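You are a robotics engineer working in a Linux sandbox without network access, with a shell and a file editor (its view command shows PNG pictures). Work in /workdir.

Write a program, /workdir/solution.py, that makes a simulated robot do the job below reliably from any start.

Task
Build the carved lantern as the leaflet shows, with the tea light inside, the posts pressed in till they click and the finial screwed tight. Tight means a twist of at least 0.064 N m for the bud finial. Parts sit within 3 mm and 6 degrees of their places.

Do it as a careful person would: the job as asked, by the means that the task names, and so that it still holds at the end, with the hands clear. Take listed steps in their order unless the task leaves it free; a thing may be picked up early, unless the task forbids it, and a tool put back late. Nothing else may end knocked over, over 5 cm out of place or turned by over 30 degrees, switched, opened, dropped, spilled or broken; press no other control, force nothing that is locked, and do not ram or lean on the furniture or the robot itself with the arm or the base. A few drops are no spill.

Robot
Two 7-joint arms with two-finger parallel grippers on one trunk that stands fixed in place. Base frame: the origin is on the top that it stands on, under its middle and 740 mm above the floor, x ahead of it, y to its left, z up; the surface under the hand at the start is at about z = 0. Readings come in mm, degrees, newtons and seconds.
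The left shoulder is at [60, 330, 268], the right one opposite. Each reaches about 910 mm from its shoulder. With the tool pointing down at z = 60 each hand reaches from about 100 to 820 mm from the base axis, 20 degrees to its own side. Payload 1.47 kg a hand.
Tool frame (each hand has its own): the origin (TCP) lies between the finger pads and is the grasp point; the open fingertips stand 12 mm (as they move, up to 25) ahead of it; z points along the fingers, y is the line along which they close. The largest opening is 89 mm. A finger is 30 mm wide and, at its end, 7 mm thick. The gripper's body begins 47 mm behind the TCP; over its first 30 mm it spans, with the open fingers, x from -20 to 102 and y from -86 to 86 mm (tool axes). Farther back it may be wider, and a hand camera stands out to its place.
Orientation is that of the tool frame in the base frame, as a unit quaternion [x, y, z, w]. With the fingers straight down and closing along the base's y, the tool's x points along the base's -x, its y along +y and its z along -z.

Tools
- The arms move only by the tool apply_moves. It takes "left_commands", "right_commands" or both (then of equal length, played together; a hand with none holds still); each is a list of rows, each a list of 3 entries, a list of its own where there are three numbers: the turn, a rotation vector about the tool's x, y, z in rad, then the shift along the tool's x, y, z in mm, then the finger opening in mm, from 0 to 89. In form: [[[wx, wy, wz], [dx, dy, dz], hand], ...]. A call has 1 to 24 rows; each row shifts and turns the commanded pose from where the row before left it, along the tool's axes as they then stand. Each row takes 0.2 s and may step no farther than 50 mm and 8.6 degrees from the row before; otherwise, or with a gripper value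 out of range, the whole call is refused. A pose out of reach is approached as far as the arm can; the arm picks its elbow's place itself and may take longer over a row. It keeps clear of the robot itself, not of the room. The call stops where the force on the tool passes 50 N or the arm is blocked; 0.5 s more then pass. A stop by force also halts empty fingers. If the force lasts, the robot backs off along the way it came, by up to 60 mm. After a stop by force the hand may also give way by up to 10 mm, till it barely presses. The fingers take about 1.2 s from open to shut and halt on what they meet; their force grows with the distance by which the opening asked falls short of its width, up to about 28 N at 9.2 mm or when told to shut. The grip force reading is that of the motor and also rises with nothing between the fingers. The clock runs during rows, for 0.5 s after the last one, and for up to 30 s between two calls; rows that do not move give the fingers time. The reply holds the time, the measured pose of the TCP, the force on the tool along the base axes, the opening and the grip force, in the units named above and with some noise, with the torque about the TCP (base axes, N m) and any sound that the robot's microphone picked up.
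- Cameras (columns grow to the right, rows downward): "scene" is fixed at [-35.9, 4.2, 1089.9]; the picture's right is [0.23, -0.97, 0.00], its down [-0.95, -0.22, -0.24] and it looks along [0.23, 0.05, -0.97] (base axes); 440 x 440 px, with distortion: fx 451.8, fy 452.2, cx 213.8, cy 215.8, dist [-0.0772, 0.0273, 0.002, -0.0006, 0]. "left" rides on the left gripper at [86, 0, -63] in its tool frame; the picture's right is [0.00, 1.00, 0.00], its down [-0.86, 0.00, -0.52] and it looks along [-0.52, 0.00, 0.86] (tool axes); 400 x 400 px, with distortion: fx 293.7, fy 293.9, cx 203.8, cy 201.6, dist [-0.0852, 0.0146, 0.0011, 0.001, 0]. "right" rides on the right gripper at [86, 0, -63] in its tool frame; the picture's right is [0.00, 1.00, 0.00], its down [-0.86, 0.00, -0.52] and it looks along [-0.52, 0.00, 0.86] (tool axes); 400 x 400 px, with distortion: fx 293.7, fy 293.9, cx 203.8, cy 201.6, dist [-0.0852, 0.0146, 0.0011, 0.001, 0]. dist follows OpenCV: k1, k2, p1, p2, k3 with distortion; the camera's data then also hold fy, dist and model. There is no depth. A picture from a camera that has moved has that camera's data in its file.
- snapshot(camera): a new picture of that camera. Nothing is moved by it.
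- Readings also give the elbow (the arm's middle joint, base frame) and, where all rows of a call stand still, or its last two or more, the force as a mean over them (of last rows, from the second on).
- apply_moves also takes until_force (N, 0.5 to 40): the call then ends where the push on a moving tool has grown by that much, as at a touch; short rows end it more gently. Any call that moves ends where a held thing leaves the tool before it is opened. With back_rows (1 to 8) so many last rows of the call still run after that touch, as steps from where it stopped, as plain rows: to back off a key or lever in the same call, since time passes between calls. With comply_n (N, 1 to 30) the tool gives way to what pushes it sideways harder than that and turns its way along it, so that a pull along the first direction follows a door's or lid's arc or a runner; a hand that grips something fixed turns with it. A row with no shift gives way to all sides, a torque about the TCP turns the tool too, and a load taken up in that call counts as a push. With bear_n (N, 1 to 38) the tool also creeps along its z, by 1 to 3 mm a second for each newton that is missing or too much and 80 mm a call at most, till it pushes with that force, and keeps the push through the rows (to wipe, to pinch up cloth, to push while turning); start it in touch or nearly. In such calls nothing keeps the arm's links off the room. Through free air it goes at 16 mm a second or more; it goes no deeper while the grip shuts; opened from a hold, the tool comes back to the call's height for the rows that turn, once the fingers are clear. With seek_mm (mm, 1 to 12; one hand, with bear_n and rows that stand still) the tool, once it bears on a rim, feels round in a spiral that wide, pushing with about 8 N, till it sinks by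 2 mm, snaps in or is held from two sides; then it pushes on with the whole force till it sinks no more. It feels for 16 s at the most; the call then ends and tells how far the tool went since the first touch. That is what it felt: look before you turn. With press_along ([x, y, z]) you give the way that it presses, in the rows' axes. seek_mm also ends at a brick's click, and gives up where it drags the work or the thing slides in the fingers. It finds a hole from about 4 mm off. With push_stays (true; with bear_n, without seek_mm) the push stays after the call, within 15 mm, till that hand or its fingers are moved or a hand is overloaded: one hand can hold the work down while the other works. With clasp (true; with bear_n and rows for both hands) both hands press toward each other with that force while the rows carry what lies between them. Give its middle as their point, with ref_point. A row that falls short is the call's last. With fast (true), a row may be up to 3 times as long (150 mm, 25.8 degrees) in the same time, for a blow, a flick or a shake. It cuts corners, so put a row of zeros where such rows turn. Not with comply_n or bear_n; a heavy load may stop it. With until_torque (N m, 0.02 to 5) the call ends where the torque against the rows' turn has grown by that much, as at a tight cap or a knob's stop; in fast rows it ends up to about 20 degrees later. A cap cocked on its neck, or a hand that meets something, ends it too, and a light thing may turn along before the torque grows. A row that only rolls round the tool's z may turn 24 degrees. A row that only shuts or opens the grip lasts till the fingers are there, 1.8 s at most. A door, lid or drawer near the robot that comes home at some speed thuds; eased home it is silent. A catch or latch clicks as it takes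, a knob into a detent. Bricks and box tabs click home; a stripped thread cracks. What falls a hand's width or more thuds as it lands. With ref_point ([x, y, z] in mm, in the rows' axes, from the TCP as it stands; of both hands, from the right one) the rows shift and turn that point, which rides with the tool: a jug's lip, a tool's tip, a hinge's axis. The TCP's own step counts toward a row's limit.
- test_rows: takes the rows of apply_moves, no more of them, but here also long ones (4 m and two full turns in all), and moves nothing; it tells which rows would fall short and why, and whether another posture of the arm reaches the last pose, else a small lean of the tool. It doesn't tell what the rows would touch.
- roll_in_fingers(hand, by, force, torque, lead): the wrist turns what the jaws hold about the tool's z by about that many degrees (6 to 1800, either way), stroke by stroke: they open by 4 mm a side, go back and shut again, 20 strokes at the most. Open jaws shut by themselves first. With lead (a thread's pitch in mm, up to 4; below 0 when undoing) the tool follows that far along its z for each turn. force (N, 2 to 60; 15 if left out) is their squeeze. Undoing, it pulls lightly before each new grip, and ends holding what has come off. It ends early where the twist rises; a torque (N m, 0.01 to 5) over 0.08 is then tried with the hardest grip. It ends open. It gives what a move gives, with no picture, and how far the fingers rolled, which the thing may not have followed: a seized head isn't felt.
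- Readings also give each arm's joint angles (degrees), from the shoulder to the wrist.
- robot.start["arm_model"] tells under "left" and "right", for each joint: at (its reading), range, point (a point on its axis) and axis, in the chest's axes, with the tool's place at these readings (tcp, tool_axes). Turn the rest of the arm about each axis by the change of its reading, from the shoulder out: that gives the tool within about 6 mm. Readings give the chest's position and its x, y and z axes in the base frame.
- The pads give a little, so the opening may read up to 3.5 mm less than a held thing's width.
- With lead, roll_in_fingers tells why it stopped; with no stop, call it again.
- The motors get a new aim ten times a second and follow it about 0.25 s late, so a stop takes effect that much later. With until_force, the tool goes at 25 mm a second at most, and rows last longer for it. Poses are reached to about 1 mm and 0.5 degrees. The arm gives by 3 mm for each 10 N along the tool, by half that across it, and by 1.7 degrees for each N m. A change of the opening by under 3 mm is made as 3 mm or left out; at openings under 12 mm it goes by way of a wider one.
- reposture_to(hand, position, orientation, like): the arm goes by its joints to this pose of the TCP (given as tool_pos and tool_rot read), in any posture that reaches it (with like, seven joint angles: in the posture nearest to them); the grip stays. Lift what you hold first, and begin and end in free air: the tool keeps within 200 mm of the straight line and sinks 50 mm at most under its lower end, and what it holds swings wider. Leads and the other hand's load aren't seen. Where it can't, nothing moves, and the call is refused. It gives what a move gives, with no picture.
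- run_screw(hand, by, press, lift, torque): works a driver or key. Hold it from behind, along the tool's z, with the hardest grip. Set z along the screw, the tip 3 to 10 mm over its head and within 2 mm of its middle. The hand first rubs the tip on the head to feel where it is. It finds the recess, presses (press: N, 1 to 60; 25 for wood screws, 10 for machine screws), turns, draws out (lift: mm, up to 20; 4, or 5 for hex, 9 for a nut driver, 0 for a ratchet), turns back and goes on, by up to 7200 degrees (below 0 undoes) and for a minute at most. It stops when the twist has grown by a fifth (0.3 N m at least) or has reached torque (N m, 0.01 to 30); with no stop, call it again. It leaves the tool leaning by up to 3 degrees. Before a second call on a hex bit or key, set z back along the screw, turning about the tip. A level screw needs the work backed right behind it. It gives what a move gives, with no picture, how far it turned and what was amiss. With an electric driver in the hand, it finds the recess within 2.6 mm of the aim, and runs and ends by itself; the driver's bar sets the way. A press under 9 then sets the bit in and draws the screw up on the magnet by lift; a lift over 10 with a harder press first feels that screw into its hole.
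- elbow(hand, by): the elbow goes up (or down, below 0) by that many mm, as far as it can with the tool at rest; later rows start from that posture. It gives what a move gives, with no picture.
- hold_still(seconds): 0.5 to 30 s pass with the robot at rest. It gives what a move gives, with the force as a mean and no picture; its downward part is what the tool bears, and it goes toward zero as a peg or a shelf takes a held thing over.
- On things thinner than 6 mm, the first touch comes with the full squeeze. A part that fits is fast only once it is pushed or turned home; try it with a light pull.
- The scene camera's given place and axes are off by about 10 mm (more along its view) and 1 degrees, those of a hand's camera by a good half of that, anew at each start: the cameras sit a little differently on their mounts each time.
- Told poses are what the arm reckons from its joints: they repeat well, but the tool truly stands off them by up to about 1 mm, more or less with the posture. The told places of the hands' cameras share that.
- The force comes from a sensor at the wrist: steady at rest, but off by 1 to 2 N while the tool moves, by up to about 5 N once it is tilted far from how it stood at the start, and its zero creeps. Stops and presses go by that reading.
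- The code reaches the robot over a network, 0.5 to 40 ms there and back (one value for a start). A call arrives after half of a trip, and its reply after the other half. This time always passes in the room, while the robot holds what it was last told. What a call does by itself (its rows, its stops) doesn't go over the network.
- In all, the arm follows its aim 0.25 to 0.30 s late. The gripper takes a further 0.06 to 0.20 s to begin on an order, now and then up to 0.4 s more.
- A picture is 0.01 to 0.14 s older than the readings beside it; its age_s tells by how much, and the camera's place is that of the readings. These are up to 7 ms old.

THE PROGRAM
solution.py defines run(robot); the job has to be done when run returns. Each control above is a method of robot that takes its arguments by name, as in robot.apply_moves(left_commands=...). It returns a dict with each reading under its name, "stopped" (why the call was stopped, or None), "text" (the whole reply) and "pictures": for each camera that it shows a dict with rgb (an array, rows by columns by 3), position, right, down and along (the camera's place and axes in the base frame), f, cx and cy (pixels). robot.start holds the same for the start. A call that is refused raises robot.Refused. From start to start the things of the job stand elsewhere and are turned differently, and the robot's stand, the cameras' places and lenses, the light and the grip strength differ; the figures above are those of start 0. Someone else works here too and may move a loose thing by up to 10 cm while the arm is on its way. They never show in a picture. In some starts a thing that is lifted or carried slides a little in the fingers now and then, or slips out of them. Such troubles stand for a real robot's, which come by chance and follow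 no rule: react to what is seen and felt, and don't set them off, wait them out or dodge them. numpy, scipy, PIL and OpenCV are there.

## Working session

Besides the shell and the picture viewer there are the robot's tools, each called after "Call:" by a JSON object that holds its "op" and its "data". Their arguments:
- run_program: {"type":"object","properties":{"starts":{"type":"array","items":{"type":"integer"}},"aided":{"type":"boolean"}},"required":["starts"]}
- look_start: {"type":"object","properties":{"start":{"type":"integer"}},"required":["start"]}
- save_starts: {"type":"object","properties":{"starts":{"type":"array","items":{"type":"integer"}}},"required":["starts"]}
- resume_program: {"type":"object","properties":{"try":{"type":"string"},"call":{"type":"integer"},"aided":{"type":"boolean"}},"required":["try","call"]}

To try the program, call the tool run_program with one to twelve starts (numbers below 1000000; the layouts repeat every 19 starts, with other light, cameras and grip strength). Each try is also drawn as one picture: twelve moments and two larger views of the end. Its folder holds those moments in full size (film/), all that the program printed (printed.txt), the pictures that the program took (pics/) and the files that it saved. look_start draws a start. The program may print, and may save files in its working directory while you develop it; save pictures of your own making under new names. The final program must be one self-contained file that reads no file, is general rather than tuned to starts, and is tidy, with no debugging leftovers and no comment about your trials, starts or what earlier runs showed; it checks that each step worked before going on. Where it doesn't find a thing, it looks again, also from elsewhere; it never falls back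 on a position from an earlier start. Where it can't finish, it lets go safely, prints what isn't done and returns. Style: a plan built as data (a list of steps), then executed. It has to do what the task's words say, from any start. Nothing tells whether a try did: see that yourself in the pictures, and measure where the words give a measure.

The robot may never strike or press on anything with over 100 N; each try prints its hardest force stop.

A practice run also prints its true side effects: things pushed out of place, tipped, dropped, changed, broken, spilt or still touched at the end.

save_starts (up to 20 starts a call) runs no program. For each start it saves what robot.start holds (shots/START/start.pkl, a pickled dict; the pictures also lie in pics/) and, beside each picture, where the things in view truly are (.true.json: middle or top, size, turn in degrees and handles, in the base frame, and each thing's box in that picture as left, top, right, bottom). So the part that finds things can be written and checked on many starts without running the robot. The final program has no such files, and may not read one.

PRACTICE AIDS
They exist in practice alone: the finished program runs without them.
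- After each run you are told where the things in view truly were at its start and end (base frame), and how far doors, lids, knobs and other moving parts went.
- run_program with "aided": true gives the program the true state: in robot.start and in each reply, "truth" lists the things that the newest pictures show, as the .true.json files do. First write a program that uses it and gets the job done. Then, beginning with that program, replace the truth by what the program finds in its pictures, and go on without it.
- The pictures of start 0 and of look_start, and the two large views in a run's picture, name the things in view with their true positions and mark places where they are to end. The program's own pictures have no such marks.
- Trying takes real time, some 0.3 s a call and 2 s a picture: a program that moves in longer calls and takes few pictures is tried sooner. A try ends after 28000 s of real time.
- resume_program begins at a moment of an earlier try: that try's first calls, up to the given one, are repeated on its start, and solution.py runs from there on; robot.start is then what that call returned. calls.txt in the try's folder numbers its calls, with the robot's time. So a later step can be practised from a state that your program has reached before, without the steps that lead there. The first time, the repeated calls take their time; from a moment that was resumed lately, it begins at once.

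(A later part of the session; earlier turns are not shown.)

```bash
cd /workdir; cp -r src bak/src_$(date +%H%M); cat src/a_head.py src/b_shapes.py
```

```text
"""Build the carved lantern: cup, tea light, posts, panels, top frame, roof and finial.

Lengths are in mm, angles in degrees, forces in N. A pose is a 4 x 4 matrix.
"""
import contextlib
import functools
import itertools
import math
from collections import defaultdict, namedtuple

import cv2
import numpy as np
from scipy.optimize import least_squares
from scipy.spatial import ConvexHull
from scipy.spatial.transform import Rotation


class Failed(Exception):
    """A step did not work."""


class NoWay(Failed):
    """Neither hand has the room or the reach for something."""


class Short(Failed):
    """An arm fell short of where it was sent."""


class Blocked(Failed):
    """An arm has met something on its way."""


class Moved(Failed):
    """A thing is not where it was last seen."""

    def __init__(self, thing):
        super().__init__(f"the {thing.name} is not where it was")
        self.thing = thing


class Slipped(Failed):
    """A thing has left the fingers."""

    def __init__(self, thing):
        super().__init__(f"the {thing.name} slipped out of the fingers")


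# ---------------------------------------------------------------- poses

def pose(position=(0, 0, 0), turn=(0, 0, 0)):
    """The pose with that position and rotation vector."""
    out = np.eye(4)
    out[:3, :3] = Rotation.from_rotvec(np.array(turn, float), degrees=True).as_matrix()
    out[:3, 3] = position
    return out


def poses_of(values):
    """The poses for an array of positions and rotation vectors, six numbers each."""
    rows = np.reshape(values, (-1, 6))
    out = np.tile(np.eye(4), (len(rows), 1, 1))
    out[:, :3, :3], out[:, :3, 3] = Rotation.from_rotvec(rows[:, 3:], degrees=True).as_matrix(), rows[:, :3]
    return out.reshape(*values.shape[:-1], 4, 4)


def at(x=0.0, y=0.0, z=0.0, yaw=0.0):
    return pose((x, y, z), (0, 0, yaw))


def pitched(angle):
    return pose(turn=(0, angle, 0))


def placed(frame, position):
    """The same orientation at another position."""
    out = frame.copy()
    out[:3, 3] = position
    return out


def along(position, y, z):
    """The pose with that position and those axes."""
    return np.vstack([np.c_[np.cross(y, z), y, z, position], (0, 0, 0, 1)])


def carry(frame, points):
    return np.asarray(points, float) @ frame[:3, :3].T + frame[:3, 3]


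def coords(frame):
    """Position and rotation vector of a pose, as six numbers."""
    return np.r_[frame[:3, 3], Rotation.from_matrix(frame[:3, :3]).as_rotvec(degrees=True)]


def yaw_of(frame):
    return math.degrees(math.atan2(frame[1, 0], frame[0, 0]))


def lean_of(frame):
    return math.degrees(math.acos(np.clip(frame[2, 2], -1, 1)))


def wrap(angle, period=360.0):
    return (angle + period / 2) % period - period / 2


def unit(vectors):
    return vectors / np.maximum(np.linalg.norm(vectors, axis=-1, keepdims=True), 1e-9)


def steps(limit, step):
    """Evenly spaced values from -limit to limit."""
    count = int(round(limit / step))
    return np.arange(-count, count + 1) * step


inv = np.linalg.inv
norm = np.linalg.norm
DOWN = pitched(180)


# ---------------------------------------------------------------- shapes of the parts

# edges: rows of point, tangent, the two faces' normals and a flag for a sharp crease.
# solids: convex bodies, each as rows of plane equations.
Shape = namedtuple("Shape", "edges solids")


def joined(*shapes):
    return Shape(np.vstack([s.edges for s in shapes]), [b for s in shapes for b in s.solids])


def moved(shape, frame):
    turn = frame[:3, :3].T
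    e = shape.edges
    edges = np.c_[carry(frame, e[:, :3]), e[:, 3:6] @ turn, e[:, 6:9] @ turn, e[:, 9:12] @ turn, e[:, 12]]
    back = inv(frame)
    return Shape(edges, [planes @ back for planes in shape.solids])


def fourfold(shape):
    return joined(*[moved(shape, at(yaw=90 * k)) for k in range(4)])


def solid(points):
    """A convex body that hides what is behind it and has no edges of its own."""
    planes = ConvexHull(np.reshape(points, (-1, 3))).equations
    return Shape(np.zeros((0, 13)), [np.unique(planes.round(5), axis=0)])


def block(xs, ys, zs):
    return solid(list(itertools.product(xs, ys, zs)))


def clearance(points, solids, limit=25.0):
    """The least distance, up to the limit, from the points to the solids; below 0 inside one of them."""
    least, low, high = limit, points.min(axis=0), points.max(axis=0)
    for planes in solids:
        gaps = np.minimum(planes[:, :3] * low, planes[:, :3] * high).sum(axis=1) + planes[:, 3]
        if gaps.max() < least:
            side = planes[gaps.argmax()]
            near = points[points @ side[:3] + side[3] < least]
            least = (planes[:, :3] @ near.T + planes[:, 3:]).max(axis=0).min(initial=least)
    return least


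def edge_samples(start, end, first, second, spacing):
    count = max(1, int(round(norm(end - start) / spacing)))
    shares = (np.arange(count)[:, None] + 0.5) / count
    tail = np.r_[unit(end - start), first, second, first @ second < 0.6]
    return np.c_[start + shares * (end - start), np.tile(tail, (count, 1))]


def loft(rings, spacing=4.0, convex=True):
    """The body through anticlockwise rings of corners, listed from the bottom up."""
    rings = np.array(rings, float)
    ahead = np.roll(rings, -1, axis=1)
    faces = unit(np.cross(ahead[1:] - rings[:-1], rings[1:] - ahead[:-1]))
    cap = np.tile([0.0, 0.0, 1.0], (1, rings.shape[1], 1))
    layers = np.concatenate([-cap, faces, cap])
    edges = []
    for k, i in np.ndindex(rings.shape[:2]):
        edges.append(edge_samples(rings[k, i], ahead[k, i], layers[k, i], layers[k + 1, i], spacing))
        if k + 1 < len(rings):
            edges.append(edge_samples(rings[k, i], rings[k + 1, i], faces[k, i - 1], faces[k, i], spacing))
    return Shape(np.vstack(edges), solid(rings).solids if convex else [])


def oblong(half_x, half_y, z):
    return [(half_x, half_y, z), (-half_x, half_y, z), (-half_x, -half_y, z), (half_x, -half_y, z)]


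def circle(radius, z, count=24):
    turns = np.arange(count) * 2 * np.pi / count
    return np.c_[radius * np.cos(turns), radius * np.sin(turns), np.full(count, z)]


def squared(*profile, spacing=4.0):
    return loft([oblong(half, half, z) for half, z in profile], spacing)


def turned(*profile, count=24):
    return loft([circle(radius, z, count) for radius, z in profile], 2.5)


def opening(ring, spacing=2.5):
    """The rim of a hole in a level face."""
    ring = np.array(ring, float)
    up = np.array([0.0, 0.0, 1.0])
    edges = [edge_samples(a, b, up, unit(np.cross(up, b - a)), spacing)
             for a, b in zip(ring, np.roll(ring, -1, axis=0))]
    return Shape(np.vstack(edges), [])


PITCH = 46.0            # from the lantern's middle to a post's axis, along either side
BASE_TOP = 26.0
TENON = 16.0
SHOULDER = 124.0        # above a post's foot
POST_LENGTH = 135.0
PANEL_HEIGHT = 106.0
FRAME_TOP = 14.0
FINIAL_LENGTH = 45.0
SPIGOT = 7.5
NECK_FOOT, NECK_TOP, STUD_TOP = 45.0, 65.5, 77.0
POST_FOOT, PANEL_FOOT = 6.0, 4.0        # in their racks
RACK_SLOTS = (-78.0, -26.0, 26.0, 78.0)


def post_shape():
    corner = [(11, 3.5), (11, 11), (3.5, 11), (3.5, 6), (-3.5, 6)]
    outline = np.vstack([carry(at(yaw=90 * k), [(x, y, 0) for x, y in corner]) for k in range(4)])
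    body = loft([outline + (0, 0, TENON), outline + (0, 0, SHOULDER)], convex=False)
    level = np.abs(body.edges[:, 5]) < 0.5
    outer = np.abs(body.edges[:, :2]).max(axis=1) > 10
    ends = loft([outline + (0, 0, TENON), outline + (0, 0, SHOULDER)], 1.8, convex=False).edges
    edges = np.vstack([body.edges[outer & ~level], ends[np.abs(ends[:, 5]) < 0.5]])
    return joined(Shape(edges, []), fourfold(block((3.5, 11), (3.5, 11), (TENON, SHOULDER))),
                  block((-6, 6), (-6, 6), (0, SHOULDER)),
                  turned((5, SHOULDER), (5, POST_LENGTH - 4), (3.3, POST_LENGTH), count=16))


def panel_shape():
    """Its faces look along x."""
    top = PANEL_HEIGHT
    rings = [oblong(3, half, z) for half, z in ((36, 0), (39, 3), (39, top - 3), (36, top))]
    coarse, fine = loft(rings, 3.5), loft(rings, 0.8).edges
    return joined(coarse, Shape(fine[np.abs(fine[:, 3]) > 0.9], []))


MORTISES = fourfold(moved(opening(oblong(6.15, 6.15, BASE_TOP), 1.8), at(PITCH, PITCH)))
BASE = joined(squared((65, 0), (65, 23), (62, BASE_TOP), spacing=7), MORTISES)
FRAME = joined(loft([oblong(61, 61, 0), oblong(61, 61, FRAME_TOP)], convex=False),
               opening(oblong(31.5, 31.5, FRAME_TOP)), fourfold(block((31.5, 61), (-61, 61), (0, FRAME_TOP))),
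               fourfold(moved(opening(circle(5.3, FRAME_TOP, 16)), at(PITCH, PITCH))))
STUD = turned((3, NECK_TOP), (3, STUD_TOP - 1.5), (2, STUD_TOP), count=16)
ROOF = joined(squared((30.5, 0), (30.5, SPIGOT)), squared((71.3, SPIGOT), (71.3, 13)),
              solid([oblong(62, 62, 13), oblong(12, 12, NECK_FOOT - 2)]),
              turned((11.8, NECK_FOOT), (11.8, NECK_TOP)), STUD)
CUP = joined(turned((24, 0), (24, 18), count=36), opening(circle(19.7, 18, 36)))
LIGHT = joined(turned((19, 0), (19, 20), count=36), turned((2, 20), (3.5, 26), (0.5, 37), count=12))
FINIAL = joined(turned((12, 0), (12, 14)),
                turned((12.8, 14), (14.5, 19), (14.5, 25), (12, 32), (7.9, 38), (0.5, FINIAL_LENGTH)))
POST = post_shape()
PANEL = panel_shape()
POST_RACK = loft([oblong(104, 18, 0), oblong(104, 18, 22)])
PANEL_RACK = loft([oblong(104, 47, 0), oblong(104, 47, 18)])


def fingertip(width):
    """How far the fingertips stand ahead of the tool's origin at that opening."""
    return float(np.interp(width, (0, 22, 38, 50, 70, 89), (24.7, 25.3, 24.4, 22.8, 18.4, 12.3)))


def finger_shape(width):
    tip, half = fingertip(width), width / 2
    finger = joined(block((-16, 16), (half - 0.3, half + 10), (tip - 62, tip + 1)),
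                    block((-19, 19), (half + 5, half + 34), (-60, tip - 30)))
    return joined(finger, moved(finger, at(yaw=180)))


def cloud(xs, ys, zs, spacing=9.0):
    """Points on the surface of a box."""
    axes = [np.linspace(low, high, 1 + math.ceil(abs(high - low) / spacing)) for low, high in (xs, ys, zs)]
    points = np.array(list(itertools.product(*axes)))
    return points[((points == points.min(axis=0)) | (points == points.max(axis=0))).any(axis=1)]


# The wrist's centre lies this far behind the tool's origin and this far off its axis.
WRIST_BACK, WRIST_ASIDE = 247.0, 76.0
WRIST = np.vstack([circle(50, y, 16)[:, (0, 2, 1)] for y in steps(80, 16)] + [cloud((-116, -40), (-44, 44), (-45, 50), 18)])
SLEEVE = np.vstack([circle(50, -z, 12) for z in range(60, 350, 30)])
PALM = np.vstack([circle(39, -z, 20) for z in range(77, 200, 15)]
                 + [cloud((66, 102), (-16, 16), (-82, -47)), cloud((-20, 20), (-38, 38), (-77, -47)),
                    cloud((-56, -38), (-16, 16), (-140, -80))])


@functools.cache
def hand_points(width):
    """Points on the outside of the hand, in the tool frame."""
    tip, half = fingertip(width), width / 2
    finger = np.vstack([cloud((-15, 15), (half, half + 8), (tip - 40, tip)),
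                        cloud((-8, 8), (half + 8, half + 13), (tip - 40, tip - 14)),
                        cloud((-19, 19), (half + 4, half + 18), (-77, tip - 38)),
                        cloud((-11, 11), (half + 18, half + 28), (tip - 52, tip - 44)),
                        cloud((-13, 13), (half + 18, 58.5 + 0.6 * half), (-77, tip - 52))])
    return np.vstack([finger, finger * (1, -1, 1), PALM])
```

```bash
cd /workdir; cat src/c_view.py src/d_hand.py
```

```text
# ---------------------------------------------------------------- pictures and model fitting

# The hand camera's nominal pose in the tool frame.
MOUNT = placed(pitched(-31.06) @ at(yaw=90), (86, 0, -63))


class View:
    """A picture of a hand camera, with the pose of the tool that it rode on."""

    def __init__(self, picture, hand):
        self.rgb = np.asarray(picture["rgb"], np.float32)
        self.focal = np.array([picture["f"], picture["fy"]])
        self.middle = np.array([picture["cx"], picture["cy"]])
        self.dist = np.asarray(picture["dist"], float)
        told = np.eye(4)
        told[:3, :3] = Rotation.from_matrix(
            np.column_stack([picture["right"], picture["down"], picture["along"]])).as_matrix()
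        self.hand = hand
        self.tool = placed(told @ inv(MOUNT), hand.tool[:3, 3])
        self.fingers = moved(finger_shape(hand.width), self.tool).solids
        smooth = cv2.GaussianBlur(self.rgb, (0, 0), 1.0)
        scale = 8 * (cv2.GaussianBlur(self.rgb.mean(axis=2), (0, 0), 2.5) + 25)[..., None]
        gx, gy = cv2.Sobel(smooth, -1, 1, 0) / scale, cv2.Sobel(smooth, -1, 0, 1) / scale
        self.tensor = np.stack([(gx * gx).sum(2), 2 * (gx * gy).sum(2), (gy * gy).sum(2)], axis=-1)

    @property
    def camera(self):
        return self.tool @ self.hand.mount

    @property
    def eye(self):
        return self.camera[:3, 3]

    def project(self, points):
        local = (points - self.eye) @ self.camera[:3, :3]
        depth = np.maximum(local[..., 2], 1e-3)
        x, y = np.clip(local[..., 0] / depth, -1.5, 1.5), np.clip(local[..., 1] / depth, -1.5, 1.5)
        k1, k2, p1, p2, k3 = self.dist
        r2 = x * x + y * y
        radial = 1 + r2 * (k1 + r2 * (k2 + r2 * k3))
        bent = [x * radial + 2 * p1 * x * y + p2 * (r2 + 2 * x * x),
                y * radial + 2 * p2 * x * y + p1 * (r2 + 2 * y * y)]
        return np.stack(bent, axis=-1) * self.focal + self.middle

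    def on_level(self, pixels, z):
        """Where the rays through these pixels meet the level z."""
        matrix = np.array([[self.focal[0], 0, self.middle[0]], [0, self.focal[1], self.middle[1]], [0, 0, 1]])
        flat = cv2.undistortPoints(np.reshape(pixels, (-1, 1, 2)).astype(float), matrix, self.dist)[:, 0]
        rays = np.c_[flat, np.ones(len(flat))] @ self.camera[:3, :3].T
        return self.eye + rays * ((z - self.eye[2]) / rays[:, 2:])

    def inside(self, pixels, margin=4):
        size = np.array(self.rgb.shape[1::-1])
        return ((pixels > margin) & (pixels < size - 1 - margin)).all(axis=-1)

    def depth(self, points, solids, grow=0.0):
        """The share of each point's way to the eye that lies behind or in the solids, grown by that much."""
        rays = self.eye - points
        out = np.zeros(len(points))
        for planes in solids:
            gap = points @ planes[:, :3].T + planes[:, 3] - grow
            rate = rays @ planes[:, :3].T
            cross = -gap / np.where(np.abs(rate) < 1e-9, 1e-9, rate)
            enter = np.where(rate < 0, cross, 0).max(axis=1).clip(min=0)
            leave = np.where(rate >= 0, cross, 1).min(axis=1).clip(max=1)
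            out = np.maximum(out, leave * (enter < leave))
        return out

    def hidden(self, points, solids, grow=0.0):
        return self.depth(points, solids, grow) > 0

    def visible(self, shape, frame, others):
        """The edge samples of the shape that show at that pose."""
        world = moved(shape, frame)
        e = world.edges
        rays = unit(self.eye - e[:, :3])
        first, second = (e[:, 6:9] * rays).sum(1), (e[:, 9:12] * rays).sum(1)
        keep = (first * second < 0) | ((e[:, 12] > 0) & (np.minimum(first, second) > 0.12))
        keep &= self.inside(self.project(e[:, :3])) & (np.abs((e[:, 3:6] * rays).sum(1)) < 0.985)
        index = np.flatnonzero(keep)
        points = e[index, :3]
        lost = self.hidden(points, world.solids, -0.2) | self.hidden(points, self.fingers)
        lost |= self.hidden(points + 2 * rays[index], others, 0.6)
        return shape.edges[index[~lost]]

    def traces(self, edges, frames):
        """Pixels and picture normals of edge samples, for one pose or a stack of them."""
        turn = np.swapaxes(frames[..., :3, :3], -1, -2)
        points = edges[:, :3] @ turn + frames[..., None, :3, 3]
        pixels = self.project(points)
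        tangents = unit(self.project(points + edges[:, 3:6] @ turn) - pixels)
        return pixels, tangents[..., ::-1] * (-1, 1)

    def support(self, edges, frames):
        """How well the picture's edges agree with the samples, summed for each pose."""
        pixels, normals = self.traces(edges, frames)
        cells = np.clip(np.rint(pixels).astype(int), 0, np.array(self.rgb.shape[1::-1]) - 1)
        xx, xy, yy = np.moveaxis(self.tensor[cells[..., 1], cells[..., 0]], -1, 0)
        nx, ny = normals[..., 0], normals[..., 1]
        across = np.maximum(xx * nx * nx + xy * nx * ny + yy * ny * ny, 0)
        strength = np.sqrt(across) - np.sqrt(np.maximum(xx + yy - across, 0))
        return (np.tanh(strength.clip(min=0) / 0.1) * self.inside(pixels)).sum(axis=-1)

    def nearest_edges(self, pixels, normals, span):
        """Offset along each normal to the picture's edge, and that edge's contrast."""
        offsets = steps(span + 1.5, 0.5)
        tangents = normals[:, ::-1] * (1, -1)
        profile = 0
        for side in (-0.8, 0.0, 0.8):
            spots = (pixels + side * tangents)[:, None] + offsets[:, None] * normals[:, None]
            profile += cv2.remap(self.rgb, spots.astype(np.float32), None, cv2.INTER_CUBIC,
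                                 borderMode=cv2.BORDER_REPLICATE) / 3
        slope = norm(profile[:, 3:] - profile[:, :-3], axis=2)
        places = (offsets[3:] + offsets[:-3])[1:-1] / 2
        before, here, after = slope[:, :-2], slope[:, 1:-1], slope[:, 2:]
        peaks = here * (here >= before) * (here > after)
        best = (peaks * np.exp(-0.5 * (places / (0.7 * span)) ** 2)).argmax(axis=1)
        pick = np.arange(len(best)), best
        bend = np.minimum(before[pick] - 2 * here[pick] + after[pick], -1e-6)
        shift = places[best] + 0.5 * np.clip(0.5 * (before[pick] - after[pick]) / bend, -0.5, 0.5)
        return shift, peaks[pick] / (profile.mean(axis=(1, 2)) + 25)


# score: the share of the visible edge samples that the pictures confirm; count: how many those are.
Fit = namedtuple("Fit", "pose score count information")
INDEPENDENT_SAMPLES = 25        # neighbouring samples err alike, so more than these add nothing


def nudges(grid, pivot):
    """A stack of small motions about the pivot: all combinations of the six coordinates' values."""
    values = np.array(list(itertools.product(*[np.atleast_1d(v) for v in grid])), float)
    return pose(pivot) @ poses_of(values) @ inv(pose(pivot))


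def search(views, shape, frame, grid, others=(), pivot=(0, 0, 0)):
    """The pose on a grid round this one at which the shape's edges show best."""
    frames = frame @ nudges(grid, pivot)
    total = np.zeros(len(frames))
    for view in views:
        edges = view.visible(shape, frame, others)
        edges = edges[::1 + len(edges) // 220]
        for start in range(0, len(frames), 1000):
            total[start:start + 1000] += view.support(edges, frames[start:start + 1000])
    return frames[total.argmax()] if total.any() else frame


def refine(views, shape, frame, slack, others=(), pivot=(0, 0, 0), prior=None):
    """Fit the shape's edges to the pictures. slack: how far each coordinate may be off the prior."""
    slack = np.array(slack, float)
    free = np.flatnonzero(slack)
    centre = pose(pivot)
    start = (frame if prior is None else prior) @ centre
    state = coords(inv(start) @ frame @ centre)
    state[slack == 0] = 0

    def current(values):
        return start @ pose(values[:3], values[3:]) @ inv(centre)

    good, information = np.zeros(0, bool), np.zeros((len(free), len(free)))
    for span in (4.0, 3.0, 2.0, 1.5):
        gaps, slopes, contrasts = [], [], []
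        now = current(state)
        probes = [current(state + 0.01 * np.eye(6)[k]) for k in free]
        for view in views:
            edges = view.visible(shape, now, others)
            if len(edges):
                pixels, normals = view.traces(edges, now)
                gap, contrast = view.nearest_edges(pixels, normals, span)
                shifts = [view.project(carry(probe, edges[:, :3])) - pixels for probe in probes]
                slopes.append(np.column_stack([(shift * normals).sum(1) / 0.01 for shift in shifts]))
                gaps.append(gap)
                contrasts.append(contrast)
        if not gaps:
            break
        gap, slope, contrast = np.concatenate(gaps), np.vstack(slopes), np.concatenate(contrasts)
        trust = np.clip((contrast - 0.04) / 0.16, 0, 1)
        trust *= 2 * min(1.0, INDEPENDENT_SAMPLES / max(trust.sum(), 1.0))
        change = np.zeros(len(free))
        for width in span * np.array([0.8, 0.5, 0.35, 0.25, 0.25]):
            weight = trust / (1 + ((gap - slope @ change) / width) ** 2) ** 2
            information = slope.T @ (slope * weight[:, None])
            change = np.linalg.solve(information + np.diag(slack[free] ** -2.0),
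                                     slope.T @ (weight * gap) - state[free] / slack[free] ** 2)
        state[free] += change
        good = (np.abs(gap - slope @ change) < 0.8) & (contrast > 0.08)
    return Fit(current(state), good.mean() if len(good) else 0.0, int(good.sum()), information)


def follow(views, shape, frame, slack, grid, others=()):
    """Fit a shape that has most likely stayed where it was, but may have moved as far as the grid reaches."""
    stayed = refine(views, shape, frame, slack, others)
    loose = [limit if np.ndim(values) == 0 else 3.0 for limit, values in zip(slack, grid)]
    shifted = refine(views, shape, search(views, shape, frame, grid, others), loose, others)
    margin = min(0.15, 0.03 + 0.03 * norm(coords(inv(stayed.pose) @ shifted.pose)))
    print("   follow", coords(inv(frame) @ stayed.pose), round(stayed.score, 2), stayed.count, "|", coords(inv(frame) @ shifted.pose), round(shifted.score, 2), shifted.count, "SHIFT" * bool(shifted.score > stayed.score + margin))  # dev
    return shifted if shifted.score > stayed.score + margin else stayed

# ---------------------------------------------------------------- the hands

def twist_and_swing(tool):
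    """A tool's orientation as its yaw and the rotation vector by which it then leans."""
    upright = tool @ DOWN
    _, _, z, w = Rotation.from_matrix(upright[:3, :3]).as_quat()
    yaw = wrap(math.degrees(2 * math.atan2(z, w)))
    return yaw, coords(at(yaw=-yaw) @ upright)[3:]


def tool_at(position, yaw, pitch=0.0, roll=0.0):
    """A tool pointing down; at yaw 0 its camera is on the -x side, and a pitch above 0 lifts the camera."""
    return placed(at(yaw=yaw) @ pose(turn=(roll, pitch, 0)) @ DOWN, position)


SHOULDER_HEIGHT = 268.0
UPPER_ARM, FOREARM = 293 + 52.5j, 342.5 - 77.5j     # length along the link's axis, and offset across it
FOLDED, STRETCH = 148.0, 635.0      # how near to the shoulder and how far from it the wrist's centre may be
HIGH = 330.0                        # a tool at this height passes over everything
PARKED = 130.0                      # the bearing at which an idle arm is out of the other's way
FRONT = 590.0                       # on its way, the arm stays behind this x unless its goal lies beyond

COLUMN = 100.0                      # a load keeps this far from the axis of either arm's column
SHOULDERS = {"left": np.array([60.0, 330.0]), "right": np.array([60.0, -330.0])}

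# span: from the shoulder to the wrist's centre; elbow: its height; wrist, forearm: the poses of those links.
Posture = namedtuple("Posture", "joints span elbow wrist forearm")


def easy(posture):
    """Whether the posture keeps well within the joints' ranges."""
    roll, bend, turn = posture.joints[4:]
    return FOLDED < posture.span < STRETCH and abs(roll) < min(100, 45 + 2 * bend) and bend < 160 and abs(turn) < 152


def off_columns(shape, frame):
    """The shift that takes a thing at this pose clear of the arms' columns."""
    points = carry(frame, shape.edges[:, :3])[:, :2]
    return np.r_[sum(max(COLUMN - norm(points - axis, axis=1).min(), 0) * unit(points.mean(axis=0) - axis)
                     for axis in SHOULDERS.values()), 0]


class Hand:
    """One arm with its gripper and camera."""

    def __init__(self, robot, readings, side):
        self.robot, self.readings, self.side = robot, readings, side
        self.sign = 1 if side == "left" else -1
        self.shoulder = SHOULDERS[side]
        self.home = at(*self.shoulder, 0, PARKED * self.sign) @ tool_at((540, 0, HIGH), 180)
        self.mount = MOUNT
        self.opening = 89.0
        self.aim = self.tool
        self.heard = ""
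        self.load = None                # the thing that it holds
        self.hold = None                # the grip by which it took that thing
        self.held = None                # that thing's pose in the tool frame

    def read(self, name):
        return np.array(self.readings[f"{self.side}_{name}"], float)

    @property
    def tool(self):
        return pose(self.read("tool_pos"), Rotation.from_quat(self.read("tool_rot")).as_rotvec(degrees=True))

    @property
    def width(self):
        return float(self.read("gripper_width"))

    @property
    def empty(self):
        return self.width < 2.5

    @property
    def hang(self):
        """About how far the load hangs below the tool."""
        return 0.0 if self.load is None else norm(self.held[:3, 3])

    def call(self, control, **arguments):
        reply = getattr(self.robot, control)(**arguments)
        self.readings.update(reply)
        self.heard += " ".join(line for line in reply["text"].splitlines() if line.startswith("heard"))
        return reply

    def look(self):
        return View(self.robot.snapshot(camera=self.side)["pictures"][self.side], self)

    def posture(self, tool):
        """The plain posture that gives the tool this pose: elbow up, and the wrist bent forward.

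        The wrist's centre lies on a circle round the tool's axis, where the wrist's hinge is square to the forearm.
        Points of the arm's upright plane are complex numbers: height, and distance outward.
        """
        axis, up = tool[:3, 2], np.array([0.0, 0.0, 1.0])
        aside = circle(1, 0, 120) @ tool[:3, :3].T
        centre = tool[:3, 3] - WRIST_BACK * axis + WRIST_ASIDE * aside
        offset = centre - (*self.shoulder, SHOULDER_HEIGHT)
        outward, line = unit(offset * (1, 1, 0)), offset[:, 2] + 1j * norm(offset[:, :2], axis=1)
        upper, lower, span = abs(UPPER_ARM), abs(FOREARM), abs(line)
        cosine = np.clip((upper ** 2 + span ** 2 - lower ** 2) / (2 * upper * span), -1, 1)
        elbow = upper * line / span * np.exp(-1j * np.arccos(cosine))
        lean, slope = np.angle(elbow / UPPER_ARM), np.angle((line - elbow) / FOREARM)
        forearm = outward * np.sin(slope)[:, None] + up * np.cos(slope)[:, None]
        level, hinge = np.cross(up, outward), np.cross(axis, aside)
        roll = np.arctan2((np.cross(level, hinge) * forearm).sum(1), (level * hinge).sum(1))
        skew = (forearm * hinge).sum(1)
        bend = np.arctan2((np.cross(forearm, axis) * hinge).sum(1), forearm @ axis)
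        joints = np.degrees([np.arctan2(outward[:, 1], outward[:, 0]), lean, 0 * lean, (slope - lean) % math.tau,
                             roll, bend, np.linspace(math.pi, -math.pi, len(aside), endpoint=False)]).T
        joints[:, ::2] *= -self.sign
        k = np.argmin(np.abs(roll) + 10 * (bend < -0.4) + 100 * (skew * np.roll(skew, 1) > 0))
        return Posture(joints[k], span[k], SHOULDER_HEIGHT + elbow[k].real,
                       along(centre[k], hinge[k], axis), along(centre[k], level[k], forearm[k]))

    def bent(self, tool):
        """How far the wrist's joints are from their middles at this pose, in degrees; far more if it isn't easy."""
        posture = self.posture(tool)
        return abs(posture.joints[4]) + abs(posture.joints[6]) + 500 * (not easy(posture))

    def can_hold(self, goal):
        """Whether the arm comes down easily to this pose of the tool."""
        return self.elbow_room(goal) > 0 and easy(self.posture(goal)) and all(
            easy(self.posture(self.raised(goal, height))) for height in (goal[2, 3] + 70, HIGH))

    def elbow_room(self, tool):
        """How far the hand and the wrist stay from the other arm's shoulder while that arm is parked."""
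        other = at(*self.shoulder * (1, -1), 0, -PARKED * self.sign)
        points = carry(inv(other), np.vstack([carry(tool, hand_points(50)), self.arm(tool)]))[:, :2]
        return norm((np.abs(points) - (60, 122)).clip(min=0), axis=1).min()

    def poised(self, exactly=False):
        """Whether the arm stands in about its plain posture."""
        plain = self.posture(self.aim)
        off = np.abs(self.read("joint angles") - plain.joints)
        limits = (12, 25, 45, 45) if exactly else (180, 75, 45, 45)
        return (off[::2] < limits).all() and self.read("elbow")[2] > plain.elbow - 60

    def feasible(self, tool):
        """The pose, shifted as far as is needed to reach it and to keep the load off the columns."""
        if self.load:
            tool = pose(off_columns(self.load.shape, tool @ self.held)) @ tool
        for _ in range(20):
            excess = self.posture(tool).span - STRETCH
            if excess < 0:
                break
            tool = pose((*((excess + 1) * unit(self.shoulder - tool[:2, 3])), 0)) @ tool
        return tool

    def raised(self, tool, height):
        return self.feasible(placed(tool, (*tool[:2, 3], max(height, tool[2, 3]))))

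    def arm(self, tool):
        """Points on the wrist and the forearm."""
        posture = self.posture(tool)
        return np.vstack([carry(posture.wrist, WRIST), carry(posture.forearm, SLEEVE)])

    def outline(self, tool):
        """Points on the hand and its load."""
        if self.load is None:
            return carry(tool, hand_points(round(self.opening)))
        return carry(tool, np.vstack([hand_points(round(self.width)), carry(self.held, self.load.shape.edges[::3, :3])]))

    def front(self, tool):
        """How far ahead of the robot the hand and the wrist reach."""
        return max(self.outline(tool)[:, 0].max(), self.arm(tool)[:, 0].max())

    def polar(self, tool):
        """Distance and bearing from the shoulder, and the wrist's turn from 'camera outward'."""
        offset = tool[:2, 3] - self.shoulder
        bearing = math.degrees(math.atan2(offset[1], offset[0]))
        return norm(offset), bearing, wrap(twist_and_swing(tool)[0] - bearing + 180)

    def rows(self, poses):
        moves = [coords(inv(a) @ b) for a, b in zip([self.aim] + poses, poses)]
        return [[np.radians(m[3:]).tolist(), m[:3].tolist(), float(self.opening)] for m in moves]

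    def play(self, poses, **options):
        """Run through the poses. Returns why the arm stopped, or None."""
        for first in range(0, len(poses), 24):
            part, start = poses[first:first + 24], self.aim
            stopped = self.call("apply_moves", **{self.side + "_commands": self.rows(part)}, **options)["stopped"]
            self.aim = part[-1]
            if stopped:
                way = unit(self.aim[:3, 3] - start[:3, 3])
                halt = placed(self.aim, start[:3, 3] + way * (way @ (self.tool[:3, 3] - start[:3, 3])))
                off = coords(inv(halt) @ self.tool)
                self.aim = halt if norm(off[:3]) < 3 and norm(off[3:]) < 2 else self.tool
            if self.load and (self.empty or "left the tool" in (stopped or "")):
                raise Slipped(self.load)
            if stopped:
                return stopped
        return None

    def arrive(self, stopped):
        """Check that the tool got to where it was sent, giving it a moment more if it lags."""
        for last in (False, True):
            off = coords(inv(self.aim) @ self.tool)
            if not stopped and norm(off[:3]) < 4 and norm(off[3:]) < 3:
                self.aim = self.aim @ pose(0.35 * off[:3], 0.35 * off[3:])
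                return
            if not (stopped or last):
                self.call("hold_still", seconds=0.5)
        self.aim = self.tool
        if stopped:
            raise Blocked(f"the {self.side} arm has met something")
        raise Short(f"the {self.side} hand does not get to where it is needed")

    def move(self, poses):
        """Run through the poses in free air. Where that fails, back off along them."""
        way = [self.aim] + poses
        try:
            self.arrive(self.play(poses))
        except (Short, Blocked):
            nearest = np.argmin([norm(coords(inv(tool) @ self.aim) * (1, 1, 1, 5, 5, 5)) for tool in way])
            self.play(self.straight(way[max(nearest - 2, 0)]))
            raise

    def straight(self, goal, step=40.0, start=None):
        start = self.aim if start is None else start
        turn = coords(inv(start) @ goal)[3:]
        shift = goal[:3, 3] - start[:3, 3]
        count = max(1, math.ceil(norm(shift) / step), math.ceil(norm(turn) / 8))
        return [placed(start @ pose(turn=turn * k / count), start[:3, 3] + shift * k / count)
                for k in range(1, count + 1)]

    def arc(self, goal, start=None):
        """Poses on a way round the shoulder that keeps the wrist off the ends of its range."""
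        start = self.aim if start is None else start
        ends = np.array([np.r_[self.polar(t), t[2, 3], twist_and_swing(t)[1]] for t in (start, goal)])
        wrist = self.sign * self.read("joint angles")[6]
        limit = max(FRONT, self.front(start), self.front(goal))
        if abs(ends[0, 2]) > 140 and abs(wrist) > 100:
            ends[0, 2] = wrist + wrap(ends[0, 2] - wrist)
        for count in itertools.count(1):
            poses = []
            for radius, bearing, twist, z, *swing in np.linspace(*ends, count + 1):
                spot = at(*self.shoulder, z, bearing) @ at(radius)
                tool = self.feasible(spot @ at(yaw=twist - 180) @ pose(turn=swing) @ DOWN)
                poses.append(at(min(limit - self.front(tool), 0)) @ tool)
            moves = np.array([coords(inv(a) @ b) for a, b in zip(poses, poses[1:])])
            if norm(moves[:, :3], axis=1).max() < 42 and norm(moves[:, 3:], axis=1).max() < 8.3:
                return poses[1:]

    def across(self, goal, height):
        """Poses that go up to the height, and across to the place over the goal."""
        up = self.raised(self.aim, height)
        return self.straight(up) + self.arc(self.raised(goal, height), up)

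    def sweep(self, goal, height):
        """Go up to the height and across to the place over the goal, keeping the elbow up. Returns whether it got there."""
        poses = self.across(goal, height)
        with contextlib.suppress(Short):
            for first in range(0, len(poses), 8):
                self.move(poses[first:first + 8])
                for _ in range(3):
                    if self.read("elbow")[2] < self.posture(self.aim).elbow - 25:
                        self.call("elbow", hand=self.side, by=300)
            return True
        return False

    def unwind(self, goal):
        """Go by the joints, high above the table, to the plain posture over the goal. Returns whether it got there."""
        height = HIGH + self.hang
        over = self.raised(goal, height)
        with contextlib.suppress(Short, self.robot.Refused):
            self.line(self.raised(self.aim, height))
            reply = self.call("reposture_to", hand=self.side, position=over[:3, 3].tolist(),
                              orientation=Rotation.from_matrix(over[:3, :3]).as_quat().tolist(),
                              like=self.posture(over).joints.tolist())
            self.aim = over
            self.arrive(reply["stopped"])
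            return True
        print("unwind refused")  # dev
        return False

    def go(self, goal, height, exactly=False):
        """Go up to the height, across and down to the goal, unwinding the arm on the way if it needs that."""
        if not (self.sweep(goal, height) and self.poised(exactly) or self.unwind(goal)):
            aside = at(*self.shoulder, 0, 60 * self.sign) @ tool_at((450, 0, HIGH), 180)
            self.sweep(aside, max(height, HIGH + self.hang))
            self.unwind(aside)
            self.sweep(goal, max(height, HIGH + self.hang))
        over = self.raised(goal, height)
        self.move(self.straight(over) + self.straight(goal, start=over))

    def visit(self, goal, height):
        """Go to the goal if the arm can. Returns whether it is there."""
        with contextlib.suppress(Short):
            if self.can_hold(goal):
                far = norm(goal[:3, 3] - self.aim[:3, 3]) > 280
                self.go(goal, max(height, HIGH * far) + self.hang)
                return True
        return False

    def line(self, goal, step=40.0):
        self.move(self.straight(goal, step))

    def lifted(self, by):
        return at(z=by) @ self.aim

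    def grip(self, width):
        self.opening = width
        self.play([self.aim])

    def ease(self, goal, force, step=5.0):
        """Go slowly to the goal, or until the push has grown by the force. Returns whether it touched."""
        return self.play(self.straight(goal, step), until_force=force) is not None

    def lower(self, by, force, step=2.0):
        return self.ease(self.lifted(-by), force, step)

    def bear(self, force, **options):
        """Creep downward until the tool pushes with that force."""
        self.play([self.aim] * 4, bear_n=force, press_along=(-self.aim[2, :3]).tolist(), **options)
        self.aim = self.tool if options else self.lifted(self.tool[2, 3] - self.aim[2, 3])

    def twist(self):
        """The torque on the resting tool about the vertical."""
        self.call("hold_still", seconds=1.0)
        return self.read("ft_torque")[2]

    def facing(self, target, yaw, pitch, distance, aside=(0.0, 0.0)):
        """The tool's pose from which the camera sees the target at that distance."""
        tool = tool_at((0, 0, 0), yaw, pitch)
        return placed(tool, np.asarray(target, float) - carry(tool @ self.mount, (*aside, distance)))

    def outward(self, position):
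        """The yaw at which the camera is on the side away from the shoulder."""
        return self.polar(pose(position))[1] + 180
```

```bash
cd /workdir; cat src/e_find.py src/f_calib.py
```

```text
# ---------------------------------------------------------------- finding things on the table

# Colours as log(red / green), log(blue / green) and log(green), each less that of the table.
REDWOOD, DARK_WOOD, PALE_WOOD = (0.55, -0.07, 0.0), (0.34, 0.07, -0.35), (0.29, -0.12, 0.3)
BRASS, GILT, WAX = (0.36, -0.92, 0.1), (0.37, -0.6, 0.4), (0.12, 0.12, 0.85)
MAT = (0.37, 0.35, 0.55)
COLOUR_SPREAD, GLINT_SPREAD = (0.1, 0.16, 0.45), (0.17, 0.35, 0.75)        # the second takes in the brass's reflections
TABLE_CHROMA = (-0.05, -0.23)

LEAFLET_SECTION = ((0, 0), (134, 268), (200, 268), (200, 0))      # x from its foot, and z
CLUTTER_HEIGHT = 28.0

CELL = 3.0
CELLS = np.stack(np.meshgrid(np.arange(30, 720, CELL), steps(690, CELL), indexing="ij"), axis=-1)


class Thing:
    """Something on the table. pose is None while its place is unknown."""

    def __init__(self, name, shape, colour=None, symmetry=90, rests=(np.eye(4),), rack=None):
        self.name, self.shape, self.colour = name, shape, colour
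        self.symmetry = symmetry        # the turn about its axis after which it looks the same; 0 if round
        self.rests = rests              # the ways in which it can lie on the table, the usual one first
        self.rack = rack                # the rack that is made for it
        self.racked = False             # whether it stands in that rack
        self.pose = None
        self.seat = None                # its pose on the base, once it is part of the lantern

    def alike(self, frame):
        """The poses in which it looks the same as in this one."""
        return [frame @ at(yaw=yaw) for yaw in range(0, 360, self.symmetry or 15)]

    def matches(self, frame, other):
        """Whether it looks about the same in the two poses."""
        return any(norm(coords(inv(other) @ same) / (8, 8, 8, 12, 12, 12)) < 1 for same in self.alike(frame))

    def period(self, rest):
        """The turn on the table after which it looks the same in that rest."""
        return self.symmetry if abs(rest[2, 2]) > 0.999 else 360


def cells_in(view, z):
    """The pixels at which the view shows level z over the table's cells, and which cells it shows."""
    points = np.dstack([CELLS, np.full(CELLS.shape[:2], z)])
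    pixels = view.project(points).astype(np.float32)
    seen = view.inside(pixels)
    seen[seen] = ~view.hidden(points[seen], view.fingers, 2)
    return pixels, seen


@functools.lru_cache(32)
def tints(view):
    """The colour of each pixel, less that of the table."""
    red, green, blue = cv2.split(np.log(cv2.blur(view.rgb, (2, 2)) + 6))
    colours = cv2.merge([red - green, blue - green, green])
    pixels, seen = cells_in(view, 0)
    samples, table = cv2.remap(colours, pixels, None, cv2.INTER_LINEAR)[seen], np.r_[TABLE_CHROMA, 0]
    for radius in (0.17, 0.12, 0.08, 0.08):
        bare = norm(samples[:, :2] - table[:2], axis=1) < radius
        table = np.median(samples[bare], axis=0) if bare.any() else table
    return colours - table.astype(np.float32)


def overhead(view, z):
    """The colours that the view shows at level z over the table's cells, and which cells it shows."""
    pixels, seen = cells_in(view, z)
    return cv2.remap(tints(view), pixels, None, cv2.INTER_LINEAR), seen


def likeness(colours, thing, spread=COLOUR_SPREAD):
    return np.exp(-0.5 * (((colours - thing.colour) / spread) ** 2).sum(axis=-1))


def stencil(shape):
    """A filter that responds to a patch with the shape's outline."""
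    outline = shape.edges[:, 1::-1] / CELL
    half = int(np.abs(outline).max()) + 6
    inner = np.zeros((2 * half + 1,) * 2, np.uint8)
    cv2.fillConvexPoly(inner, cv2.convexHull(np.rint(16 * (outline + half)).astype(np.int32)), 1, shift=4)
    ring = cv2.dilate(inner, np.ones((9, 9))) - cv2.dilate(inner, np.ones((3, 3)))
    return (inner / inner.sum() - 0.7 * ring / ring.sum()).astype(np.float32)


def patches(view, thing, rest):
    """Poses at which a patch has the thing's colour and outline, each with the strength of that match."""
    shape = moved(thing.shape, rest)
    colours, seen = overhead(view, min(22.0, 0.8 * shape.edges[:, 2].max()))
    alike = seen * likeness(colours, thing)
    if alike.max() < 0.5:
        return
    period = thing.period(rest)
    yaws = np.arange(0, max(1, min(period, 180)), 10)
    responses = np.stack([cv2.filter2D(alike, -1, stencil(moved(shape, at(yaw=yaw)))) for yaw in yaws])
    best = responses.max(axis=0)
    for _ in range(3):
        cell = np.unravel_index(best.argmax(), best.shape)
        if best[cell] < 0.17:
            return
        for yaw in np.arange(yaws[responses[:, cell[0], cell[1]].argmax()], max(period, 1), 180):
            yield at(*CELLS[cell], 0, yaw), best[cell]
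        best = best * (norm(CELLS - CELLS[cell], axis=2) > 45)


def settle(views, shape, spot, others, reach, turn):
    """Fit a shape that stands level near the spot; it may be off by reach and by turn."""
    grid = (steps(reach, max(1.5, reach / 7)),) * 2 + (0, 0, 0, steps(turn, max(2, turn / 5)))
    spot = search(views, shape, spot, grid, others)
    return refine(views, shape, spot, (4, 4, 0, 0, 0, 4 if turn else 0), others)


def find(views, thing, rests, others):
    """The pose at which the views agree best that the thing lies in one of these rests, or None."""
    poses, scores = [], []
    for view, rest in itertools.product(views, rests):
        shape = moved(thing.shape, rest)
        turn = 1000 / norm(shape.edges[:, :2], axis=1).max() if thing.period(rest) else 0
        for spot, strength in patches(view, thing, rest):
            fit = settle([view], shape, spot, others, 12, turn)
            points = carry(fit.pose, shape.edges[:, :3])
            shown = view.inside(view.project(points)).mean() * (clearance(points, others) > -6)
            poses.append(fit.pose @ rest)
            scores.append(fit.score * shown * min(1.0, 0.4 + strength) * (fit.count > 15))
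    if max(scores, default=0) < 0.5:
        return None
    poses, scores = np.array(poses), np.array(scores)
    alike = (norm(poses[:, None, :3, 3] - poses[:, :3, 3], axis=2) < 25) & (poses[:, :3, 2] @ poses[:, :3, 2].T > 0.9)
    votes = (alike @ scores ** 4 + scores ** 4) * (scores >= 0.5)
    print("find", thing.name, coords(poses[votes.argmax()]), scores[votes.argmax()].round(2), votes.max().round(2), (votes * ~alike[votes.argmax()]).max().round(2))  # dev
    return poses[votes.argmax()]


def skin(shape, rng, count=200):
    """Points spread over the shape's surface, and its normals there."""
    points = rng.uniform(shape.edges[:, :3].min(axis=0) - 1, shape.edges[:, :3].max(axis=0) + 1, (100 * count, 3))
    gaps = [points @ planes[:, :3].T + planes[:, 3] for planes in shape.solids]
    heights = np.array([gap.max(axis=1) for gap in gaps])
    normals = np.array([planes[gap.argmax(axis=1), :3] for planes, gap in zip(shape.solids, gaps)])
    chosen = np.flatnonzero(np.abs(heights.min(axis=0) - 0.4) < 0.4)[:count]
    return points[chosen], normals[heights.argmin(axis=0)[chosen], chosen]


def odds(view, thing, others, backdrop):
    """Two maps of the picture: the odds, from 1 to -1, that it shows the thing, and the height of what is known there."""
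    value = 4 * likeness(tints(view), thing, GLINT_SPREAD if thing.colour is BRASS else COLOUR_SPREAD) - 1
    ground = view.on_level(np.indices(value.shape).T[::2, ::2], 0)
    known, vague = (cv2.resize(view.depth(ground, solids).reshape(np.array(value.shape) // 2), value.shape,
                               interpolation=cv2.INTER_NEAREST) for solids in (others + view.fingers, backdrop))
    value = np.minimum(value, np.select([vague > 0, known > 0], [0.1, 0.6], 1))
    return cv2.GaussianBlur(value, (0, 0), 1.0), known * view.eye[2]


def silhouettes(views, maps, points, normals, rng):
    """Poses, in any orientation, at which a skin round the origin gathers the most odds from the maps."""
    def gathered(frames):
        turn, total = np.swapaxes(frames[..., :3, :3], -1, -2), 0
        world, facing = points @ turn + frames[..., None, :3, 3], normals @ turn
        for view, (values, levels) in zip(views, maps):
            pixels, ray = view.project(world), view.eye - frames[..., None, :3, 3]
            columns, rows = np.moveaxis(np.rint(pixels).astype(int).clip(0, len(values) - 1), -1, 0)
            area = np.einsum("...k,...k", facing, ray / norm(ray, axis=-1, keepdims=True) ** 3).clip(min=0)
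            shown = view.inside(pixels) & (world[..., 2] > levels[rows, columns] - 2)
            total += (values[rows, columns] * shown * area).sum(axis=-1)
        return total

    seeds = [view.on_level(rng.choice(np.argwhere(values.T > 0.35), 1200), rng.uniform(10, 200, (1200, 1)))
             for view, (values, _) in zip(views, maps) if values.max() > 0.35]
    if not seeds:
        return []
    frames = poses_of(np.c_[np.vstack(seeds), Rotation.random(1200 * len(seeds), rng).as_rotvec(degrees=True)])
    frames = frames[np.argsort(-gathered(frames))[:40]]
    spread = np.r_[3 * [0.4 * norm(points, axis=1).max()], 40, 40, 40]
    for scale in np.geomspace(1, 0.05, 16):
        changes = rng.normal(size=(len(frames), 50, 6)) * spread * scale * np.linspace(0, 1, 50)[:, None]
        tries = frames[:, None] @ poses_of(changes)
        frames = tries[np.arange(len(frames)), gathered(tries).argmax(axis=1)]
    print("   gathered", 1e4 * np.sort(gathered(frames))[::-4])  # dev
    return frames[np.argsort(-gathered(frames))]


def find_astray(views, thing, others, backdrop):
    """The best fit of a thing that may lie anyhow, on the table or on something else; or None."""
    shape, turns, rng = thing.shape, bool(thing.symmetry), np.random.default_rng(0)
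    points, normals = skin(shape, rng)
    middle, size = points.mean(axis=0) * (0, 0, 1), norm(np.ptp(points, axis=0))
    tilts = steps(min(16, 900 / size), min(8, 450 / size))

    def fitted(start, tips):
        grid = (steps(6, 3), steps(6, 3), steps(6 if tips else 21, 3), *2 * [tilts if tips else 0], tilts if turns else 0)
        fit = refine(views, shape, search(views, shape, start, grid, others, middle),
                     (5, 5, 5, 6 * tips, 6 * tips, 6 * turns), others, middle)
        edges = carry(fit.pose, shape.edges[:, :3])
        gap = min(clearance(edges, others, 40), edges[:, 2].min())
        print("   astray", carry(start, middle).round(), round(lean_of(start)), "->", carry(fit.pose, middle).round(), round(lean_of(fit.pose)), round(fit.score, 2), fit.count, round(gap))  # dev
        return fit._replace(count=fit.count * (-15 < gap < CLUTTER_HEIGHT) * (0.85 if tips else 1))

    def distinct(frames, count):
        """The first few of the frames that differ, each also turned over."""
        starts = []
        for frame in frames:
            if len(starts) < 2 * count and not any(thing.matches(frame @ pose(-middle), other) for other in starts):
                starts += [frame @ flip @ pose(-middle) for flip in (np.eye(4), DOWN)]
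        return starts

    frames = silhouettes(views, [odds(view, thing, others, backdrop) for view in views], points - middle, normals, rng)
    level = [at(*frame[:3, 3], yaw_of(frame)) for frame in frames]
    fits = [fitted(start, True) for start in distinct(frames, 6)] + [fitted(start, False) for start in distinct(level, 3)]
    return max(fits, key=merit, default=None)


def merit(fit):
    return fit.score ** 2 * fit.count * (fit.score > 0.45)


def share(views, test):
    """For each of the table's cells, the share of the views that show it in a colour which passes the test."""
    looks = [overhead(view, 0) for view in views]
    return sum(seen & test(colours) for colours, seen in looks) / np.maximum(sum(seen for _, seen in looks), 1)


def tinted(chroma, darkest, brightest):
    return lambda c: (norm(c[..., :2] - chroma, axis=2) < 0.2) & (darkest < c[..., 2]) & (c[..., 2] < brightest)


def scenery(views, known):
    """Bodies for the wall, tents for the leaflets and low blocks for other clutter; and some bare spots."""
    bare = cv2.morphologyEx(np.uint8(share(views, tinted((0, 0), -9, 0.6)) > 0), cv2.MORPH_CLOSE, np.ones((3, 3)))
    roomy = CELL * cv2.distanceTransform(bare, cv2.DIST_L2, 3) > 50
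    roomy &= (np.abs(CELLS[..., 0] - 340) < 190) & (np.abs(CELLS[..., 1]) < 520)
    paper = share(views, tinted(WAX[:2], 0.35, 9))
    unknown = (bare == 0) & (share(views, tinted(MAT[:2], -9, 9)) == 0) & (np.abs(CELLS[..., 0] - 370) < 260)
    for planes, z in itertools.product(known, (10, 30)):
        unknown &= (CELLS @ planes[:, :2].T + z * planes[:, 2] + planes[:, 3]).max(axis=2) > 12
    count, labels = cv2.connectedComponents(cv2.morphologyEx(np.uint8(unknown), cv2.MORPH_OPEN, np.ones((3, 3))))
    wall = CELLS[bare.mean(axis=1) > 0.2, :, 0].max(initial=FRONT)
    bodies = block((wall, 2000), (-2000, 2000), (0, 2000)).solids
    for blob in (labels == label for label in range(1, count)):
        if paper[blob].mean() > 0.4 and blob.sum() > 150:
            cells = CELLS[blob | (cv2.dilate(np.uint8(blob), np.ones((5, 13))) > 0) & (paper > 0.9)]
            (foot, right), (_, left) = cells.min(axis=0) - 2, cells.max(axis=0) + 2
            bodies += solid([(foot + x, y, z) for x, z in LEAFLET_SECTION for y in (right, left)]).solids
        elif blob.sum() > 14:
            cells = CELLS[cv2.dilate(np.uint8(blob), np.ones((5, 5))) > 0]
            bodies += solid([np.c_[cells, np.full(len(cells), z)] for z in (0, CLUTTER_HEIGHT)]).solids
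    return bodies, list(CELLS[::10, ::10][roomy[::10, ::10]])

# ---------------------------------------------------------------- camera calibration

# Wrist turn, pitch, distance and the base's place off the picture's middle.
CALIBRATION_VIEWS = ((-110, 31, 250, (70, -45)), (-110, 0, 250, (-60, -30)), (-40, -8, 270, (0, 20)),
                     (-40, 31, 250, (-75, -50)), (40, 31, 250, (0, 50)), (40, 5, 250, (70, -50)),
                     (110, -8, 270, (0, -40)), (110, 31, 250, (-70, -45)))


def solve_mount(sightings, base):
    """The camera's pose on the tool and the base's pose that agree best with all sightings.

    A sighting holds the tool's pose, the base's pose in the camera's frame and that fit's information.
    """
    top = at(z=BASE_TOP)
    arm_error = np.diag(np.array([0.3, 0.3, 0.3, 0.08, 0.08, 0.08]) ** 2)
    whiten = [inv(np.linalg.cholesky(inv(information + 1e-3 * np.eye(6)) + arm_error))
              for _, _, information in sightings]

    def poses(values):
        return MOUNT @ pose(values[:3], values[3:6]), base @ at(values[6], values[7], 0, values[8])

    def misfit(values):
        mount, where = poses(values)
        gaps = [w @ coords(inv(tool @ mount @ seen @ top) @ where @ top)
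                for w, (tool, seen, _) in zip(whiten, sightings)]
        return np.r_[np.concatenate(gaps), values / np.array([6, 6, 6, 0.7, 0.7, 0.7, 30, 30, 10])]

    result = least_squares(misfit, np.zeros(9), loss="soft_l1", f_scale=2.0)
    return (*poses(result.x), np.abs(result.fun[:-9]).max())


def sight_base(view, base, others, reach):
    grid = (steps(reach, 1.5), steps(reach, 1.5), steps(reach / 2, 8), 0, 0, steps(reach / 4, 2))
    rough = search([view], BASE, base, grid, others)
    rough = refine([view], BASE, rough, (5, 5, 10, 1, 1, 3), others, (0, 0, BASE_TOP))
    fit = refine([view], joined(MORTISES, block((-65, 65), (-65, 65), (0, BASE_TOP))), rough.pose,
                 (5, 5, 10, 3, 3, 3), others, (0, 0, BASE_TOP))
    if rough.score > 0.55 and fit.score > 0.7 and fit.count > 60:
        return view.tool, inv(view.camera) @ fit.pose, fit.information
    return None


def calibrate(hand, base, others):
    """Find the camera's true place on the hand from views of the bare base. Returns the base's pose."""
    sightings, worst, hand.mount = [], 0.0, MOUNT
    views = CALIBRATION_VIEWS[::1 if hand.polar(hand.aim)[2] < 0 else -1]
    for twist, pitch, distance, aside in views:
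        middle = carry(base, (0, 0, BASE_TOP))
        tool = hand.facing(middle, hand.outward(middle) + twist, pitch, distance, aside)
        while tool[2, 3] < 180:
            distance += 10
            tool = hand.facing(middle, hand.outward(middle) + twist, pitch, distance, aside)
        if not hand.visit(tool, 180):
            continue
        sighting = sight_base(hand.look(), base, others, 8 if len(sightings) > 2 else 20)
        if sighting:
            sightings.append(sighting)
            hand.mount, base, worst = solve_mount(sightings, base)
        print("calib", hand.side, bool(sighting), coords(inv(MOUNT) @ hand.mount), coords(base), worst)  # dev
    if len(sightings) < 5 or worst > 6:
        raise Failed(f"the {hand.side} camera could not be calibrated")
    return base
```

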